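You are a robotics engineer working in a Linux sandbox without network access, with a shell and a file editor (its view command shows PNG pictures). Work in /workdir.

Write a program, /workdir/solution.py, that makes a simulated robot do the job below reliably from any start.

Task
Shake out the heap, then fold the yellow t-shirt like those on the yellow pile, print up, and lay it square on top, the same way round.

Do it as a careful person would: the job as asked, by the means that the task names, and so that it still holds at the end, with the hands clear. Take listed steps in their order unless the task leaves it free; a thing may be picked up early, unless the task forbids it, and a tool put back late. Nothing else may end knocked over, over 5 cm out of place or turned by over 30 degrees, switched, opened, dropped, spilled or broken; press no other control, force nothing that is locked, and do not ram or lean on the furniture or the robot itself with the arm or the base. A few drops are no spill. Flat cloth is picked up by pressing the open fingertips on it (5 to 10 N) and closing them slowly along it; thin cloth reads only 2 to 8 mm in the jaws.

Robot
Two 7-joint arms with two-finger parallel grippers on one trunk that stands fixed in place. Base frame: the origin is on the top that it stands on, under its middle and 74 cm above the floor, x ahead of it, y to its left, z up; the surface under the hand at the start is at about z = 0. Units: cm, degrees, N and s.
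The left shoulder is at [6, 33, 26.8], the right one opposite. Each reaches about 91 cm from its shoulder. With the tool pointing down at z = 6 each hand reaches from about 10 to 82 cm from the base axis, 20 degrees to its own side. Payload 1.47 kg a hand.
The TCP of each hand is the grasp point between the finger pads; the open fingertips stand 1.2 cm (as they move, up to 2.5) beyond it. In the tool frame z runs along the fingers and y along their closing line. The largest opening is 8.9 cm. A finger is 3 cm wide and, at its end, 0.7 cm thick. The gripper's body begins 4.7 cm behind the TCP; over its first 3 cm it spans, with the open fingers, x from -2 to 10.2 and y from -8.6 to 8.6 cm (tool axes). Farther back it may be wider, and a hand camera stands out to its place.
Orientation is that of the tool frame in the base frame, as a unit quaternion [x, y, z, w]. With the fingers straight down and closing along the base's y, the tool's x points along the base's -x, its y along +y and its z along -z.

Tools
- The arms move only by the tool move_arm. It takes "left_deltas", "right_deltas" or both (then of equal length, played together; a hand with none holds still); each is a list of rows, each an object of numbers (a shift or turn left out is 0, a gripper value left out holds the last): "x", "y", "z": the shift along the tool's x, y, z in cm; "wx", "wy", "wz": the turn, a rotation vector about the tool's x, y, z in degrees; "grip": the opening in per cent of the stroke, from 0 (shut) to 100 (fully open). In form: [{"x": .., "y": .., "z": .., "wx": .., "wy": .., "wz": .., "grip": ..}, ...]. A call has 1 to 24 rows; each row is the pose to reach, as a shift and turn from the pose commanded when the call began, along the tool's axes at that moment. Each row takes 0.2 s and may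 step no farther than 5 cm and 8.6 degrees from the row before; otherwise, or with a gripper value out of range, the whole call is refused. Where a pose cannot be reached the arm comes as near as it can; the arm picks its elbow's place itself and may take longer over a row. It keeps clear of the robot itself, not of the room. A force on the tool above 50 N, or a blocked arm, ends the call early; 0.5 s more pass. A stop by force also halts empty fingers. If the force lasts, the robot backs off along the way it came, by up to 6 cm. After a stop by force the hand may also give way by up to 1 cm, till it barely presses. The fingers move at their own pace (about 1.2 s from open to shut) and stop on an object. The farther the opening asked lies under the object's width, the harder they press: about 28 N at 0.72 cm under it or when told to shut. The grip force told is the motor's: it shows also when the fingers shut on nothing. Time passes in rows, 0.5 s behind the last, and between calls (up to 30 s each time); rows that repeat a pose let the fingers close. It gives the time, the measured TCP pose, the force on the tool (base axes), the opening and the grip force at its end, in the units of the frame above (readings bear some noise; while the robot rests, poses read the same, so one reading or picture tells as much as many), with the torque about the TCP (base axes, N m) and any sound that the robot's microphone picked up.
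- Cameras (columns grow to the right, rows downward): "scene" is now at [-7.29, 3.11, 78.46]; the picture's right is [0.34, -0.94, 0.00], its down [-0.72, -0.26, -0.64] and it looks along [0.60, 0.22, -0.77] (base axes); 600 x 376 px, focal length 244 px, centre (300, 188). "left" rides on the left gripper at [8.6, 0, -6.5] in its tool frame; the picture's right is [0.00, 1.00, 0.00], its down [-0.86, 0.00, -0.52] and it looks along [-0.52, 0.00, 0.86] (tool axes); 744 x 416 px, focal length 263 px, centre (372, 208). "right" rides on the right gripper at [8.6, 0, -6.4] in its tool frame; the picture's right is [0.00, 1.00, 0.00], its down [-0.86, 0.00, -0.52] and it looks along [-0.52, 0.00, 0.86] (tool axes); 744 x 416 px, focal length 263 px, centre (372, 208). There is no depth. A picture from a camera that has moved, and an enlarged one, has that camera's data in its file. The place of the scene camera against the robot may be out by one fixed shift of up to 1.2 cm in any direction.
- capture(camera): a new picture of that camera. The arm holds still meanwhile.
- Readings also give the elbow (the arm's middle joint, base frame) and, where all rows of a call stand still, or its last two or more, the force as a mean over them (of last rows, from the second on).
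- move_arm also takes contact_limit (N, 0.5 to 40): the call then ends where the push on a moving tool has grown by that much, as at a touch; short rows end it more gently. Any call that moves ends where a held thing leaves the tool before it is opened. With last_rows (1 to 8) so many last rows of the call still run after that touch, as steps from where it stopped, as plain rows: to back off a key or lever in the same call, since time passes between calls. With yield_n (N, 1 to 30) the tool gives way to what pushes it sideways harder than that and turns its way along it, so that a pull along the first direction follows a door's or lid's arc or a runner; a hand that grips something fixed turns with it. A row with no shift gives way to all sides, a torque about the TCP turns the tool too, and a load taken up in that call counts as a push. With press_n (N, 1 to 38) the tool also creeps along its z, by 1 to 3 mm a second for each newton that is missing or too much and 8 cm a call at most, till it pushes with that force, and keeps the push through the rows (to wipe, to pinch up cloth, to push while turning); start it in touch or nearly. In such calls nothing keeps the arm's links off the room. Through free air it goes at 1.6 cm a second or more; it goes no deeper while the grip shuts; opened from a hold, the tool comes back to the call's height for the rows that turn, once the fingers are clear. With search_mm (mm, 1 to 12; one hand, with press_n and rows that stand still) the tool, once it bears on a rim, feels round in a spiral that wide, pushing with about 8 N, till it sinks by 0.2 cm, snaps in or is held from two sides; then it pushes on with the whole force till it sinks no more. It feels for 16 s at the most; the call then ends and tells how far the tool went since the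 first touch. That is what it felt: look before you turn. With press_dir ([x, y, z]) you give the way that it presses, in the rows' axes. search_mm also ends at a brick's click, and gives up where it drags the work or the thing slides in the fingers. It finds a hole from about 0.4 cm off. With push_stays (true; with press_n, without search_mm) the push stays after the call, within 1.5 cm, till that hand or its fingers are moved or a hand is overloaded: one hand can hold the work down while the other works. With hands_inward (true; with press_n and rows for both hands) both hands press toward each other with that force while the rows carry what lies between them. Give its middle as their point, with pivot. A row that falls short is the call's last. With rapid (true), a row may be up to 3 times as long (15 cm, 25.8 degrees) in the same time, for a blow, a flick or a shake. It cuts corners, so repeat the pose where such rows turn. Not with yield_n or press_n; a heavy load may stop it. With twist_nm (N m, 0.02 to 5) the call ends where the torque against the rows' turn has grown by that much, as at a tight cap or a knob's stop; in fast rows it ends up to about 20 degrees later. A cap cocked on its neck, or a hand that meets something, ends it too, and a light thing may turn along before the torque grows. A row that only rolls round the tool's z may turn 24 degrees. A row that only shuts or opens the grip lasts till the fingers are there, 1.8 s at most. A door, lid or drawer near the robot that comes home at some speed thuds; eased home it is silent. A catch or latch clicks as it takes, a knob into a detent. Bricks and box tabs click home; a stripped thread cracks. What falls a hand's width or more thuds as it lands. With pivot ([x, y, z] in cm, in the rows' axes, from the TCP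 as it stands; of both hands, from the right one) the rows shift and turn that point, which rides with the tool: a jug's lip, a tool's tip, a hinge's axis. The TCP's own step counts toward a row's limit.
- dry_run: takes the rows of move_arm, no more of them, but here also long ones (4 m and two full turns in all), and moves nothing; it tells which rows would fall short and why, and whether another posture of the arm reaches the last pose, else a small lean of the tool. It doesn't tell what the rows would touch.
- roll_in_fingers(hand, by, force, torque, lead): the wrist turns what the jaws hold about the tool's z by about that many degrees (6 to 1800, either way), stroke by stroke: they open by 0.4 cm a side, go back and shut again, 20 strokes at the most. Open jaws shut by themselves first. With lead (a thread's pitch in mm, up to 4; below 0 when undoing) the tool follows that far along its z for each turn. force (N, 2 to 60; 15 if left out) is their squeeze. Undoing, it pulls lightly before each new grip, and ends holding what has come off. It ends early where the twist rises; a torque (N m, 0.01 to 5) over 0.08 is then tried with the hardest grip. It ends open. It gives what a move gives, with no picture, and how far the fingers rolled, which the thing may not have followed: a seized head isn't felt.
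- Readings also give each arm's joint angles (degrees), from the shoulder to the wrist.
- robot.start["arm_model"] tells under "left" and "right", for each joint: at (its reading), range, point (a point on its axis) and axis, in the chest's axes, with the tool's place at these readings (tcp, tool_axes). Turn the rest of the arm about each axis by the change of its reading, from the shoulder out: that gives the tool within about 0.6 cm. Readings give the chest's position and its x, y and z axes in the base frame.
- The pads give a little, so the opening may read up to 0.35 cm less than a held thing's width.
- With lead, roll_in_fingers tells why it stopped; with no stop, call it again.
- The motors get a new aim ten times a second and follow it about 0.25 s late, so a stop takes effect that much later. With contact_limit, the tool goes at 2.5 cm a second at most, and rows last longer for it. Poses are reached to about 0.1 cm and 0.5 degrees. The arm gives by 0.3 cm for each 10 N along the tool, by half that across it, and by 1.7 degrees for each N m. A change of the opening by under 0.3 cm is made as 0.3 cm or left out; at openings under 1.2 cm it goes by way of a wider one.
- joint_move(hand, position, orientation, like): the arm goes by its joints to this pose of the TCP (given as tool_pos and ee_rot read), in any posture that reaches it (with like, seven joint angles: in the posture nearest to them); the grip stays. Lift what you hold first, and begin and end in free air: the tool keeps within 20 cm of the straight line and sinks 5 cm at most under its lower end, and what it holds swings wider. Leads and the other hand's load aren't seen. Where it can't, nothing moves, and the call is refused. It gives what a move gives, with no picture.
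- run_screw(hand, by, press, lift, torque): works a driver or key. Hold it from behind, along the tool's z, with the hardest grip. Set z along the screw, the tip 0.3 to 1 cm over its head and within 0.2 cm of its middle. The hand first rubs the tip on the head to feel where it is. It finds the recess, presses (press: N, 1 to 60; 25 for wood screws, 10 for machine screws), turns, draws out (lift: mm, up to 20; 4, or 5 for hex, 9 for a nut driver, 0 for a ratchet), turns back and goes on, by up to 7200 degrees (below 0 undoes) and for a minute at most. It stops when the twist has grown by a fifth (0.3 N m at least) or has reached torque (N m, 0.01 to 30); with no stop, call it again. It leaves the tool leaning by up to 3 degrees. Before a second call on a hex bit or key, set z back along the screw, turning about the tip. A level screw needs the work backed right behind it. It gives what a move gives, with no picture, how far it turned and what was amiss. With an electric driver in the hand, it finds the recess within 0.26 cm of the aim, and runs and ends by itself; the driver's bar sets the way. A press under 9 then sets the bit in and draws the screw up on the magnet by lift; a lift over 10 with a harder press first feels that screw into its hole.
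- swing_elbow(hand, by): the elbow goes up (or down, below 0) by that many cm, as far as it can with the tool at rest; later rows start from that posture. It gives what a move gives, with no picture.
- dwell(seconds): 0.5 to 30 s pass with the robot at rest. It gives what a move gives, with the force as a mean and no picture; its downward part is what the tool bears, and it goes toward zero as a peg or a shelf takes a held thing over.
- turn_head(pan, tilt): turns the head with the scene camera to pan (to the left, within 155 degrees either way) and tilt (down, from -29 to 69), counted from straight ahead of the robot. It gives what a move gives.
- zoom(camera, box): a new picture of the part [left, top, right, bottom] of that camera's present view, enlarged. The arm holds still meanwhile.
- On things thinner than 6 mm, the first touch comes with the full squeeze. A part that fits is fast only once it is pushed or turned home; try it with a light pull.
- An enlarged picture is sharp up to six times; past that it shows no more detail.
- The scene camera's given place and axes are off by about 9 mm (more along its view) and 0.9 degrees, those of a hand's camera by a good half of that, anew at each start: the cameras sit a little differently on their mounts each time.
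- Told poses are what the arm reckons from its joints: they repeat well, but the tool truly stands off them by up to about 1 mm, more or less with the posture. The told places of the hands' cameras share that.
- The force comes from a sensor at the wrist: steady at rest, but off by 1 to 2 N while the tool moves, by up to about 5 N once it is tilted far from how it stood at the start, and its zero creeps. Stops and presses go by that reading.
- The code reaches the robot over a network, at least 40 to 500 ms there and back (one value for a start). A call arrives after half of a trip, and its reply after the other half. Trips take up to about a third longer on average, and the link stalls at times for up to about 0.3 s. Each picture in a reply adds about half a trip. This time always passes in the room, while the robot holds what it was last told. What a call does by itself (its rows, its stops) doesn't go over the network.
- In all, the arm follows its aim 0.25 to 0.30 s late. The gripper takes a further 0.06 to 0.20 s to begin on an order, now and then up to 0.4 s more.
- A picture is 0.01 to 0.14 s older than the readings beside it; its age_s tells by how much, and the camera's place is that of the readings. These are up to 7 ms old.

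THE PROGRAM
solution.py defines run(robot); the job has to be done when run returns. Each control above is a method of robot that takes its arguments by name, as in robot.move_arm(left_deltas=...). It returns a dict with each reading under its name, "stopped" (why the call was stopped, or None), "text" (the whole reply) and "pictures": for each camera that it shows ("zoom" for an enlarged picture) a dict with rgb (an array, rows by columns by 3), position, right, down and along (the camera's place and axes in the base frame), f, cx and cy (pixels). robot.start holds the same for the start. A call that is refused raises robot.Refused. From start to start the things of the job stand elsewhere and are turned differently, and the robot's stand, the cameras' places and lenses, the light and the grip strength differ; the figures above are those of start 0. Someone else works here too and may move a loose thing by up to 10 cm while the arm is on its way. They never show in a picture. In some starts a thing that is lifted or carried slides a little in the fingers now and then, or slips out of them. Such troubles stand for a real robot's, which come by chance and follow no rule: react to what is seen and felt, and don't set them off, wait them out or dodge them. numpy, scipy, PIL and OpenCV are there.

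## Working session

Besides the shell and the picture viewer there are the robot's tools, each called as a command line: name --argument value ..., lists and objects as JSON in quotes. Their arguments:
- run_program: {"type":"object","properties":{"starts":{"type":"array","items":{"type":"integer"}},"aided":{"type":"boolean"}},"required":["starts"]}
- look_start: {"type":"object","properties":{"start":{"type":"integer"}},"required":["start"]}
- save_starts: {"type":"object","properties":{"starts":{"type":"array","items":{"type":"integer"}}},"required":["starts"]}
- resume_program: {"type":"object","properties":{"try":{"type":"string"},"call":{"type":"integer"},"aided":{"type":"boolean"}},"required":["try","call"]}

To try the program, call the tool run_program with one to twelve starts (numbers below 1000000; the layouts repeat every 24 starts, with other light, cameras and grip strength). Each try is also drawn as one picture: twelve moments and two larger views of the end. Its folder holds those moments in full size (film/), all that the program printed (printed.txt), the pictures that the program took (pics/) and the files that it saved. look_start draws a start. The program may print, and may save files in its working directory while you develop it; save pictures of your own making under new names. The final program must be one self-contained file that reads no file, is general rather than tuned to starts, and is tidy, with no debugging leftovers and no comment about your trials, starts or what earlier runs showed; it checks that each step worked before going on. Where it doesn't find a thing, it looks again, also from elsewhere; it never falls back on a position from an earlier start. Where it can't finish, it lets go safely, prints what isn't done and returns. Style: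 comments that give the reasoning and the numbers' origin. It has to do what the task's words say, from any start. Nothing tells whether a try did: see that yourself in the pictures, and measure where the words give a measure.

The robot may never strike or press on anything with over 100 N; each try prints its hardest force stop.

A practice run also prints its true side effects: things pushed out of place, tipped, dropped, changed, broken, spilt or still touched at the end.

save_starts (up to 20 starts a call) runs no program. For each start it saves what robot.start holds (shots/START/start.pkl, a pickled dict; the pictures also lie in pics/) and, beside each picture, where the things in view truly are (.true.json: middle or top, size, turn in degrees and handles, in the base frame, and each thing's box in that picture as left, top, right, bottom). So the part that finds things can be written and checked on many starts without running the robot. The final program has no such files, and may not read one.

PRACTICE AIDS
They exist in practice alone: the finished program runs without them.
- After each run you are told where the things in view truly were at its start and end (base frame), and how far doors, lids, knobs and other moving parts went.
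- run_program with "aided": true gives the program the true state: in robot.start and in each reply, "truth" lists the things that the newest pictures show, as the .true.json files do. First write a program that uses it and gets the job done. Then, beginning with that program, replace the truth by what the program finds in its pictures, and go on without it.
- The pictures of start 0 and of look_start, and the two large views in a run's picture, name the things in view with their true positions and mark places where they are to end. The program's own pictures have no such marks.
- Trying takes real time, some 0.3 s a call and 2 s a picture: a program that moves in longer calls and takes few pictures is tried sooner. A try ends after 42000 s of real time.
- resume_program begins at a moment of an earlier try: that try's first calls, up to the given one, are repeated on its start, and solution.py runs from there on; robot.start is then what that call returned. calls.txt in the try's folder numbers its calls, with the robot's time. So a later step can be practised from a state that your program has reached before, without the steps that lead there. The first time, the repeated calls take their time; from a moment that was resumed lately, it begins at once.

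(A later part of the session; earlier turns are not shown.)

View /workdir/work/a.png

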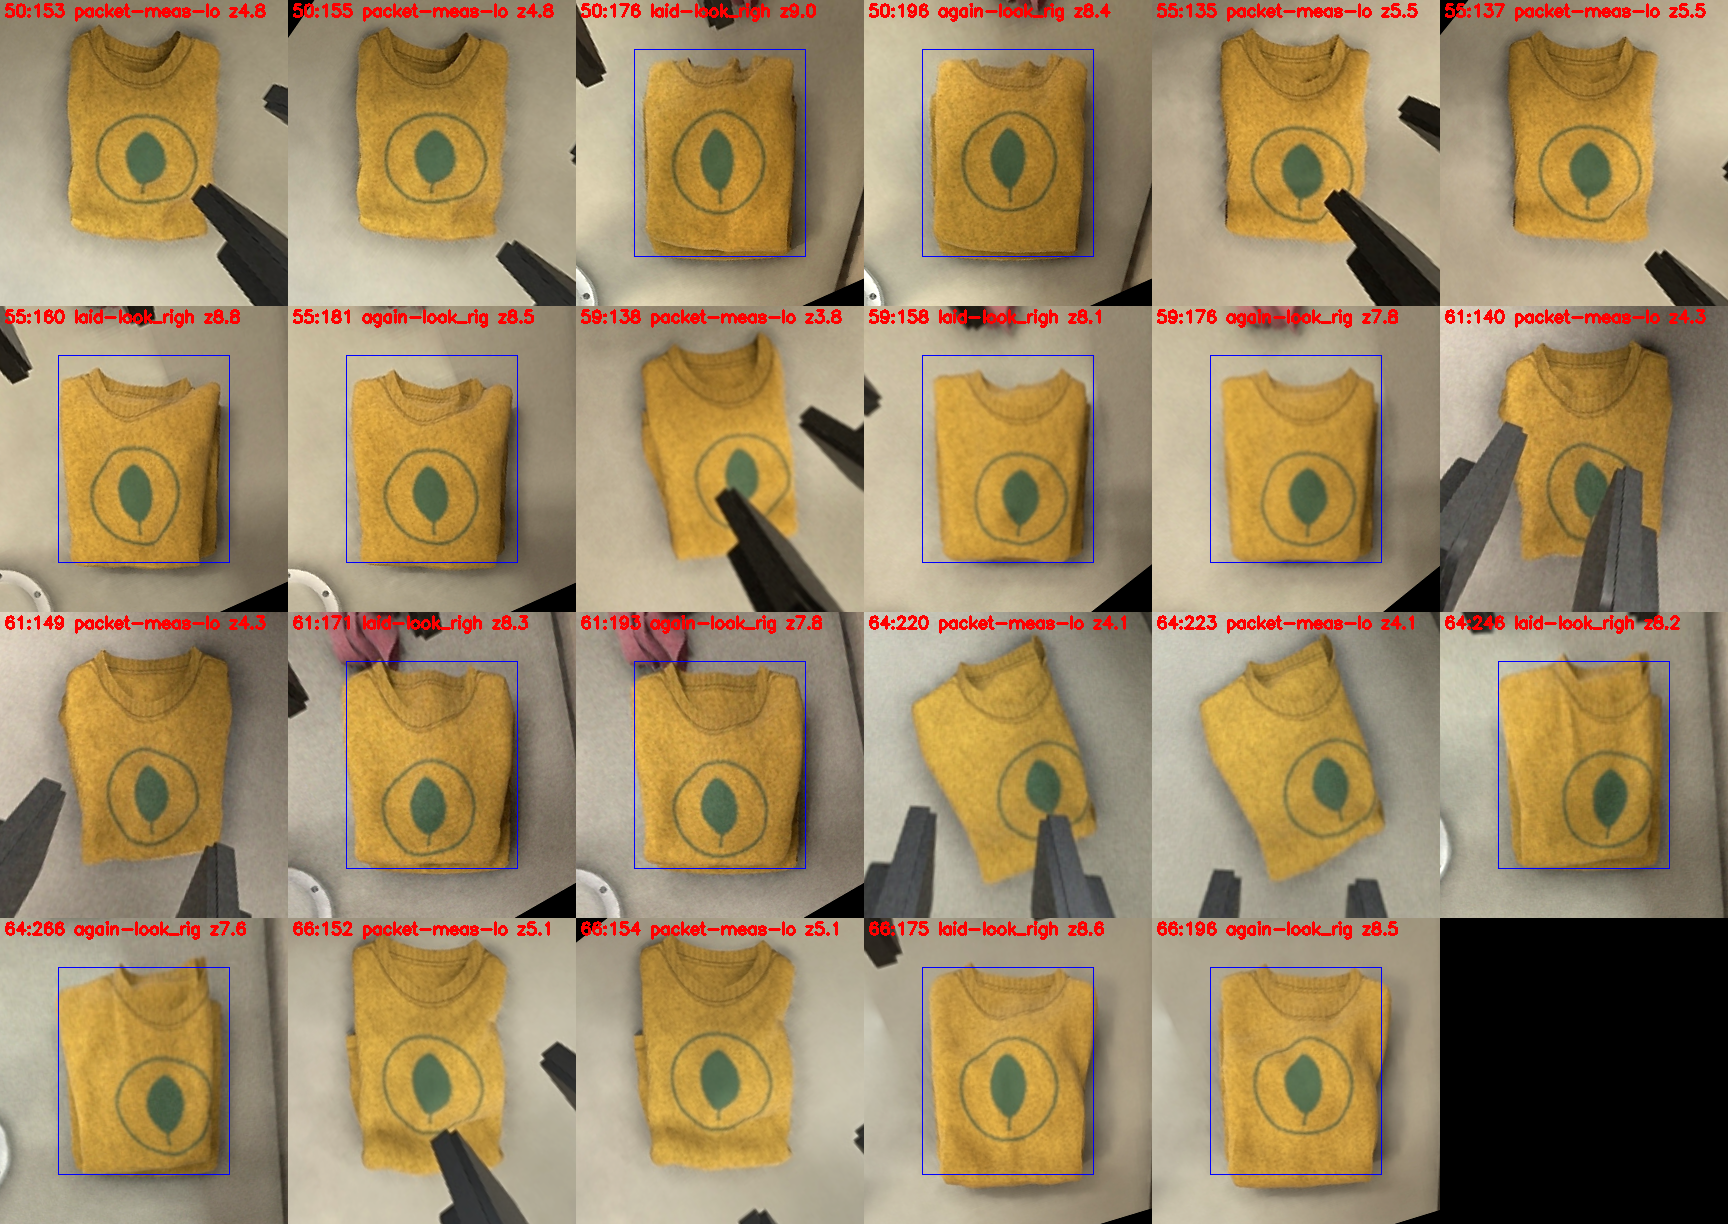

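```bash
cd /workdir; wc -l src/*
```

```text
   288 src/a_geo.py
    65 src/b_see.py
   336 src/b_see2.py
   387 src/c_arm.py
   707 src/d_job.py
    73 src/y_log.py
    93 src/z10.py
    64 src/z11.py
    79 src/z14.py
    72 src/z15.py
   108 src/z16.py
    74 src/z17.py
  2346 total
```

```bash
cd /workdir; cat src/a_geo.py src/b_see.py
```

```text
from collections import namedtuple
from copy import copy
from itertools import permutations, product

import cv2
import numpy as np
from scipy import ndimage
from scipy.spatial.distance import cdist
from scipy.spatial.transform import Rotation

LEFT, RIGHT = "left", "right"
HANDS = (LEFT, RIGHT)
OTHER = {LEFT: RIGHT, RIGHT: LEFT}
SIDE = {LEFT: 1, RIGHT: -1}
SHOULDER = {LEFT: np.array([6.0, 33.0, 26.8]), RIGHT: np.array([6.0, -33.0, 26.8])}
UP = np.array([0.0, 0.0, 1.0])


class Trouble(Exception):
    """A step did not work; the text says what was seen or felt."""


# ------------------------------------------------------------------ geometry

def vec(*values):
    return np.array(values, float)


def norm(v):
    return np.linalg.norm(v, axis=-1)


def unit(v):
    v = np.asarray(v, float)
    return v / np.maximum(norm(v), 1e-9)[..., None]


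def wrap(angle, half=180.0):
    return (angle + half) % (2 * half) - half


def heading(v):
    return np.degrees(np.arctan2(v[..., 1], v[..., 0]))


def along(angle):
    return np.stack([np.cos(np.radians(angle)), np.sin(np.radians(angle))], -1)


def lattice(first, second):
    return np.stack(np.meshgrid(first, second, indexing="ij"), -1).astype(float)


def at_height(points, z):
    points = np.asarray(points, float)[..., :2]
    return np.concatenate([points, np.broadcast_to(z, points.shape[:-1])[..., None]], -1)


def subdivide(path, parts):
    """Cuts each leg of a path (its last axis but one) into equal parts."""
    t = np.arange(parts)[:, None] / parts
    legs = path[..., :-1, None, :] * (1 - t) + path[..., 1:, None, :] * t
    return np.concatenate([legs.reshape(path.shape[:-2] + (-1, path.shape[-1])), path[..., -1:, :]], -2)


class Frame:
    """A place on the table. Local points are (across, ahead), with an optional height."""

    def __init__(self, origin, angle):
        self.origin, self.angle = np.asarray(origin, float), angle
        self.axes = np.array([along(angle - 90), along(angle)])

    def world(self, points):
        points = np.array(points, float)
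        points[..., :2] = self.origin + points[..., :2] @ self.axes
        return points

    def local(self, points):
        return (np.asarray(points)[..., :2] - self.origin) @ self.axes.T


def bearing(hand, point):
    """The heading from the shoulder. It runs on through the inner side and past the back,
    as the arm goes there between the mast and its own base, away from the walls."""
    inward = -60 * SIDE[hand]
    return inward + wrap(heading(np.asarray(point)[..., :2] - SHOULDER[hand][:2]) - inward)


# A pose is [x, y, z, yaw, lean_x, lean_y]: yaw is the heading of the tool's x (the
# camera's side), lean is the way and the angle by which the fingers leave the vertical.
# Yaw is kept within 180 degrees of the hand's bearing from its shoulder, so that a
# straight blend of two poses never winds the last joint through its stop.

def pose(hand, xy, z, yaw=None, lean=(0.0, 0.0)):
    out = bearing(hand, xy)
    return np.r_[xy[:2], z, out if yaw is None else out + wrap(yaw - out), lean]


def raised(poses, dz):
    return poses + vec(0, 0, dz, 0, 0, 0)


def shifted(poses, shift):
    return poses + np.r_[shift, 0, 0, 0, 0]


def tool_axes(poses):
    poses = np.asarray(poses)
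    tilt = np.stack([poses[..., 5], -poses[..., 4], 0 * poses[..., 4]], -1).reshape(-1, 3)
    c, s = along(poses[..., 3]).reshape(-1, 2).T
    upright = np.array([[c, s, 0 * c], [s, -c, 0 * c], [0 * c, 0 * c, 0 * c - 1]]).transpose(2, 0, 1)
    return (Rotation.from_rotvec(tilt, degrees=True).as_matrix() @ upright).reshape(poses.shape[:-1] + (3, 3))


def pose_of(hand, position, axes, last_joint):
    lean = unit(axes[..., :2, 2]) * np.degrees(np.arccos(np.clip(-axes[..., 2:, 2], -1, 1)))
    x = Rotation.from_rotvec(at_height(lean[..., ::-1] * (-1, 1), 0.0), degrees=True).apply(axes[..., 0].copy())
    about = bearing(hand, position) - last_joint
    return np.concatenate([position, (about + wrap(heading(x) - about))[..., None], lean], -1)


# From arm_model, with the arm straight up: the step to each joint from the one before. The joints
# turn about z and y by turns, and the left arm's readings count the z turns the other way.
JOINT_STEPS = np.array([(0, 0, 0), (0, 0, 0), (0, 0, 0), (5.25, 0, 29.3), (-7.75, 0, 0), (0, 0, 34.3), (-7.6, 0, 0)])
JOINT_RANGE = np.array([(-175, -116, -175, -3, -175, -95, -175), (175, 118, 175, 181, 175, 178, 175)])
JOINT_SENSE = {LEFT: vec(-1, 1, -1, 1, -1, 1, -1), RIGHT: np.ones(7)}
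HAND_LENGTH, WRIST_STEP, WRIST_REACH = 24.6, 7.6, (13.5, 64.0)
# Arm and hand as balls: link, middle in that link's axes, radius. The arm's were laid over its
# pictures; the hand's follow its description, with the jaws half open and the camera at -x.
BALLS = np.array([
    (1, 0, 7, 0, 6), (1, 0, 6, 12, 4.5), (2, 3, 6, 22, 5), (3, 0, 0, 0, 5.5), (3, 0, -6.5, 0, 5.5),
    (3, -7.75, -8.5, 7, 5), (3, -7.75, 0, 8, 5.3), (3, -7.75, 0, 18, 5.2), (4, 0, -8, 27.5, 3.8),
    (4, 0, -6.5, 34.3, 4.6), (5, 0, 0, 0, 4.8), (6, 0, 0, -4.5, 4.5), (6, 0, 0, 6, 5),
    (6, 0, 2, 14.6, 4), (6, 0, -2, 14.6, 4), (6, 0, 4.2, 19.1, 2.4), (6, 0, -4.2, 19.1, 2.4), (6, 0, 2, 25.4, 1.5),
    (6, 0, -2, 25.4, 1.5), (6, -8.6, 0, 17.6, 2.4), (6, -5.5, 0, 12.6, 2.2), (6, 5.5, 0, 11.6, 2.6)])
LINK, RADII = BALLS[:, 0].astype(int), BALLS[:, 4]


def links(hand, joints):
    """The places and axes of the seven links."""
    place, axes = SHOULDER[hand], np.eye(3)
    places, frames = [], []
    for k, step in enumerate(JOINT_STEPS):
        c, s = np.moveaxis(along(joints[..., k]), -1, 0)
        a, b = (2, 0) if k % 2 else (0, 1)
        turn = np.zeros(c.shape + (3, 3)) + np.eye(3)
        turn[..., a, a], turn[..., a, b], turn[..., b, a], turn[..., b, b] = c, -s, s, c
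        place, axes = place + axes @ step, axes @ turn
        places.append(np.broadcast_to(place, c.shape + (3,)))
        frames.append(axes)
    return np.stack(places, -2), np.stack(frames, -3)


def tcp_of(hand, joints):
    places, frames = links(hand, joints)
    return places[..., 6, :] + HAND_LENGTH * frames[..., 6, :, 2]


def poses_of(hand, joints):
    axes = links(hand, joints)[1][..., 6, :, :] * (-1, -1, 1)
    return pose_of(hand, tcp_of(hand, joints), axes, joints[..., 6])


def approach(hand, joints, poses, times, moving=np.ones(7)):
    """Steps the joints toward the poses by the least motion, which is how the robot does it."""
    goal = tool_axes(poses) * (-1, -1, 1)
    for _ in range(times):
        places, frames = links(hand, joints)
        pivots = np.where(np.arange(7)[:, None] % 2, frames[..., 1], frames[..., 2])
        tcp = places[..., 6, :] + HAND_LENGTH * pivots[..., 6, :]
        rates = np.concatenate([np.cross(pivots, tcp[..., None, :] - places) / 100, pivots], -1) * moving[:, None]
        miss = np.concatenate([(poses[..., :3] - tcp) / 100, np.cross(frames[..., 6, :, :], goal, axis=-2).sum(-1) / 2], -1)
        step = rates @ np.linalg.solve(np.swapaxes(rates, -1, -2) @ rates + 1e-4 * np.eye(6), miss[..., None])
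        step = np.degrees(step[..., 0])
        joints = joints + step / np.maximum(abs(step).max(-1, keepdims=True) / 35, 1)
    return joints


def elbow_up(hand, poses):
    """The joints that give these poses with the elbow as high as the first joint's stop allows."""
    out = bearing(hand, poses)
    guess = np.stack(np.broadcast_arrays(out, 0, 0, 110, 0, 70, out - poses[..., 3]), -1)
    joints = approach(hand, guess, poses, 6, vec(1, 1, 0, 1, 1, 1, 1))
    excess = joints[..., :1] - np.clip(joints[..., :1], -156, 156)
    if excess.any():
        joints = approach(hand, joints + excess * vec(-1, 0, 1, 0, 0, 0, 0), poses, 3, vec(0, 1, 1, 1, 1, 1, 1))
    return joints


def joints_along(hand, paths, joints=None):
    """The joints at each pose of the paths, setting out from given ones or with the elbow up."""
    joints = elbow_up(hand, paths[..., 0, :]) if joints is None else np.broadcast_to(joints, paths.shape[:-2] + (7,))
    found = []
    for poses in np.moveaxis(paths, -2, 0):
        joints = approach(hand, joints, poses, 2)
        found.append(joints)
    return np.stack(found, -2)


def balls_of(hand, joints):
    places, frames = links(hand, joints)
    return places[..., LINK, :] + np.einsum("...bij,bj->...bi", frames[..., LINK, :, :], BALLS[:, 1:4])


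def within_reach(hand, poses):
    """Leans the tool from or toward the shoulder as little as brings the wrist into reach."""
    leans = np.array(sorted(range(-20, 51, 5), key=abs), float)
    tries = np.repeat(poses[..., None, :], len(leans), -2)
    tries[..., 4:] += along(bearing(hand, poses))[..., None, :] * leans[:, None]
    lean = np.radians(norm(tries[..., 4:]))[..., None]
    fingers = np.concatenate([unit(tries[..., 4:]) * np.sin(lean), -np.cos(lean)], -1)
    flange = tries[..., :3] - HAND_LENGTH * fingers
    side = at_height(along(bearing(hand, flange) + 90), 0.0)
    span = norm(flange - WRIST_STEP * unit(np.cross(fingers, side)) - SHOULDER[hand])
    # A wrist right over the shoulder would spin the first joint, so 10 cm are kept from there.
    margin = np.min([span - WRIST_REACH[0], WRIST_REACH[1] - span, norm(flange[..., :2] - SHOULDER[hand][:2]) - 10], 0)
    first = np.argmax(np.minimum(margin, 3), -1)
    return np.take_along_axis(tries, first[..., None, None], -2)[..., 0, :]


def gaps_between(left_joints, right_joints):
    """The least gap between the arms, for each pairing of a left path with a right one."""
    a = np.moveaxis(balls_of(LEFT, left_joints), 1, 0).astype(np.float32)
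    b = np.moveaxis(balls_of(RIGHT, right_joints), 1, 0).astype(np.float32)
    a, b = a.reshape(len(a), -1, 3), b.reshape(len(b), -1, 3)
    squares = (a * a).sum(-1)[:, :, None] + (b * b).sum(-1)[:, None] - 2 * a @ b.transpose(0, 2, 1)
    nearest = np.sqrt(np.maximum(squares.min(0), 0)).reshape(len(left_joints), len(RADII), len(right_joints), -1)
    return (nearest - RADII[:, None, None] - RADII).min((1, 3))


def post_gap(points, centre, radius, top):
    aside, above = norm(points[..., :2] - centre[:2]) - radius, points[..., 2] - top
    return np.hypot(np.maximum(aside, 0), np.maximum(above, 0)) + np.minimum(np.maximum(aside, above), 0)


class Room:
    """The table top as a rectangle: u runs to the long wall, v along it to the open end."""

    # Triangulated in the pictures: the walls stand 1 cm behind the top, and the window sill
    # juts 5 cm over it, 15 to 19 cm up, along the last 31 cm before the open end.
    WALL_GAP, SILL_DEPTH, SILL_LENGTH, SILL_Z = 1.0, 5.0, 31.0, (15.0, 19.0)

    def __init__(self, angle, low, high):
        self.angle, self.low, self.high = angle, vec(*low), vec(*high)
        self.doubt = 1.0  # how much nearer than measured the walls may be
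        self.axes = np.array([along(angle), along(angle + 90)])

    def inside(self, points):
        """How far points are from the nearest edge of the top (negative: beyond it)."""
        uv = np.asarray(points)[..., :2] @ self.axes.T
        return np.minimum(uv - self.low, self.high - uv).min(-1)

    def free(self, points):
        """How far table points are from an edge and from the feet of the robot."""
        feet = [norm(points[..., :2] - SHOULDER[h][:2]) - 6.5 for h in HANDS]
        return np.min(feet + [norm(points[..., :2] - vec(2, 0)) - 6, self.inside(points)], 0)

    def gaps(self, points):
        """How far points are from the walls and the sill."""
        u, v = np.moveaxis(points[..., :2] @ self.axes.T, -1, 0)
        z = points[..., 2]
        sill = norm(np.maximum(np.stack([self.high[0] - self.SILL_DEPTH - u, self.high[1] - self.SILL_LENGTH - v,
                                         np.maximum(self.SILL_Z[0] - z, z - self.SILL_Z[1])], -1), 0))
        return np.min([self.high[0] + self.WALL_GAP - u, v - self.low[1] + self.WALL_GAP, sill + self.WALL_GAP], 0) - self.doubt

    def clearance(self, hand, poses, joints, load=()):
        """The least room that hand and arm have, the ends of reach and of the joints included.
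        A load is a set of balls (across the jaws, depth under the fingertips, radius)."""
        balls, (places, frames) = balls_of(hand, joints), links(hand, joints)
        tcp = places[..., 6, :] + HAND_LENGTH * frames[..., 6, :, 2]
        radii = RADII
        for across, depth, radius in load:
            ball = tcp + 3 * frames[..., 6, :, 2] + across * unit(np.cross(frames[..., 6, :, 1], UP)) - depth * UP
            balls, radii = np.concatenate([balls, ball[..., None, :]], -2), np.r_[radii, radius]
        own = np.where(np.r_[LINK == 6, np.ones(len(load))], post_gap(balls, SHOULDER[hand], 6, 33), 99)
        robot = np.min([own, post_gap(balls, SHOULDER[OTHER[hand]], 8, 36),
                        post_gap(balls, vec(0, 0), 2.5, 90), post_gap(balls, vec(3, 0), 4.5, 10)], 0) - radii
        stops = np.minimum(joints - JOINT_RANGE[0], JOINT_RANGE[1] - joints).min(-1)
        # With the wrist straight two joints line up, and the arm may wind itself round them.
        guarded = np.min([robot[..., :len(RADII)].min(-1), WRIST_REACH[1] - norm(places[..., 5, :] - SHOULDER[hand]),
                          8 - 4 * norm(tcp - poses[..., :3]), stops / 3 - 1, joints[..., 5] / 3 - 1], 0)
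        # The robot itself keeps within these bounds, so a near miss counts for less than at a wall.
        table = 2 * (balls[..., :len(RADII), 2] - RADII)[..., RADII > 2].min(-1)
        return np.min([(self.gaps(balls) - radii).min(-1), table, robot[..., len(RADII):].min(-1, initial=99),
                       np.maximum(guarded, guarded / 4)], 0)

    def clearance_at(self, hand, poses):
        return self.clearance(hand, poses, elbow_up(hand, poses))


# -------------------------------------------------------------------- vision

def project(picture, points):
    d = np.asarray(points, float) - picture["position"]
    depth = np.maximum(d @ picture["along"], 1e-3)
    return np.stack([picture["cx"] + picture["f"] * (d @ picture["right"]) / depth,
                     picture["cy"] + picture["f"] * (d @ picture["down"]) / depth], -1)


def unproject(picture, pixels, z):
    pixels = np.asarray(pixels, float)
    ray = picture["along"] + ((pixels[..., :1] - picture["cx"]) * picture["right"]
                              + (pixels[..., 1:] - picture["cy"]) * picture["down"]) / picture["f"]
    return picture["position"] + ray * (z - picture["position"][2]) / np.minimum(ray[..., 2:], -1e-3)


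def log_colour(picture, blur=0.8):
    """Logarithms of red, green and blue: their differences depend little on light and shade."""
    return np.moveaxis(np.log(cv2.GaussianBlur(picture["rgb"].astype(np.float32), (0, 0), blur) + 4), -1, 0)


def sample(picture, layer, points, outside=np.nan):
    """Values of a per-pixel layer where the picture shows a grid of points."""
    pixels = (project(picture, points) - 0.5).astype(np.float32)
    return cv2.remap(layer.astype(np.float32), pixels[..., 0], pixels[..., 1], cv2.INTER_LINEAR,
                     borderValue=outside)


TABLE_SIZE = (80, 120)  # measured in plan views of the top


def find_room(pictures):
    """Fits the table's rectangle. Walls and floor are both warmer in colour than the grey top,
    so red over blue steps up across each of its edges, by 0.06 at the least."""
    ticks = np.arange(-110.0, 110.5)
    grid = np.stack(np.meshgrid(ticks, ticks, [0.0], indexing="ij"), -1)[:, :, 0]
    slopes = []
    for picture in pictures:
        red, _, blue = log_colour(picture, 1.0)
        warmth = cv2.GaussianBlur(sample(picture, red - blue, grid), (5, 5), 1.0)
        slope = np.nan_to_num(np.stack(np.gradient(warmth), -1))
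        # Capped, so that the length of an edge counts and not its contrast.
        slopes.append(slope / np.maximum(norm(slope), 0.02)[..., None])
    slope = np.sum(slopes, 0).astype(np.float32)
    middle = len(ticks) // 2

    def fit(angle):
        turn = cv2.getRotationMatrix2D((middle, middle), -angle, 1)
        turned = cv2.warpAffine(slope, turn, slope.shape[:2]) @ np.array([along(angle), along(angle + 90)]).T
        steps = turned * (abs(turned) > 0.9 * norm(turned)[..., None])
        score = 0
        for k in (0, 1):
            # Sum along each side, for every place of the rectangle's low corner.
            sums = np.cumsum(steps[..., k], 1 - k)
            (a, b), size = np.ogrid[middle - 45:middle, middle - 95:middle - 30], TABLE_SIZE
            sides = sums[a + size[0], b + size[1]] - sums[a + size[0], b] - sums[a, b + size[1]] + sums[a, b]
            score = score + sides
        i, j = np.unravel_index(np.argmax(score), score.shape)
        return score[i, j], angle, vec(i - 45, j - 95)

    _, angle, _ = max((fit(a) for a in np.arange(-66, 24, 3.0)), key=lambda f: f[0])
    _, angle, low = max((fit(a) for a in angle + np.arange(-2, 2.1, 0.5)), key=lambda f: f[0])
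    return Room(angle, low, low + TABLE_SIZE)
```

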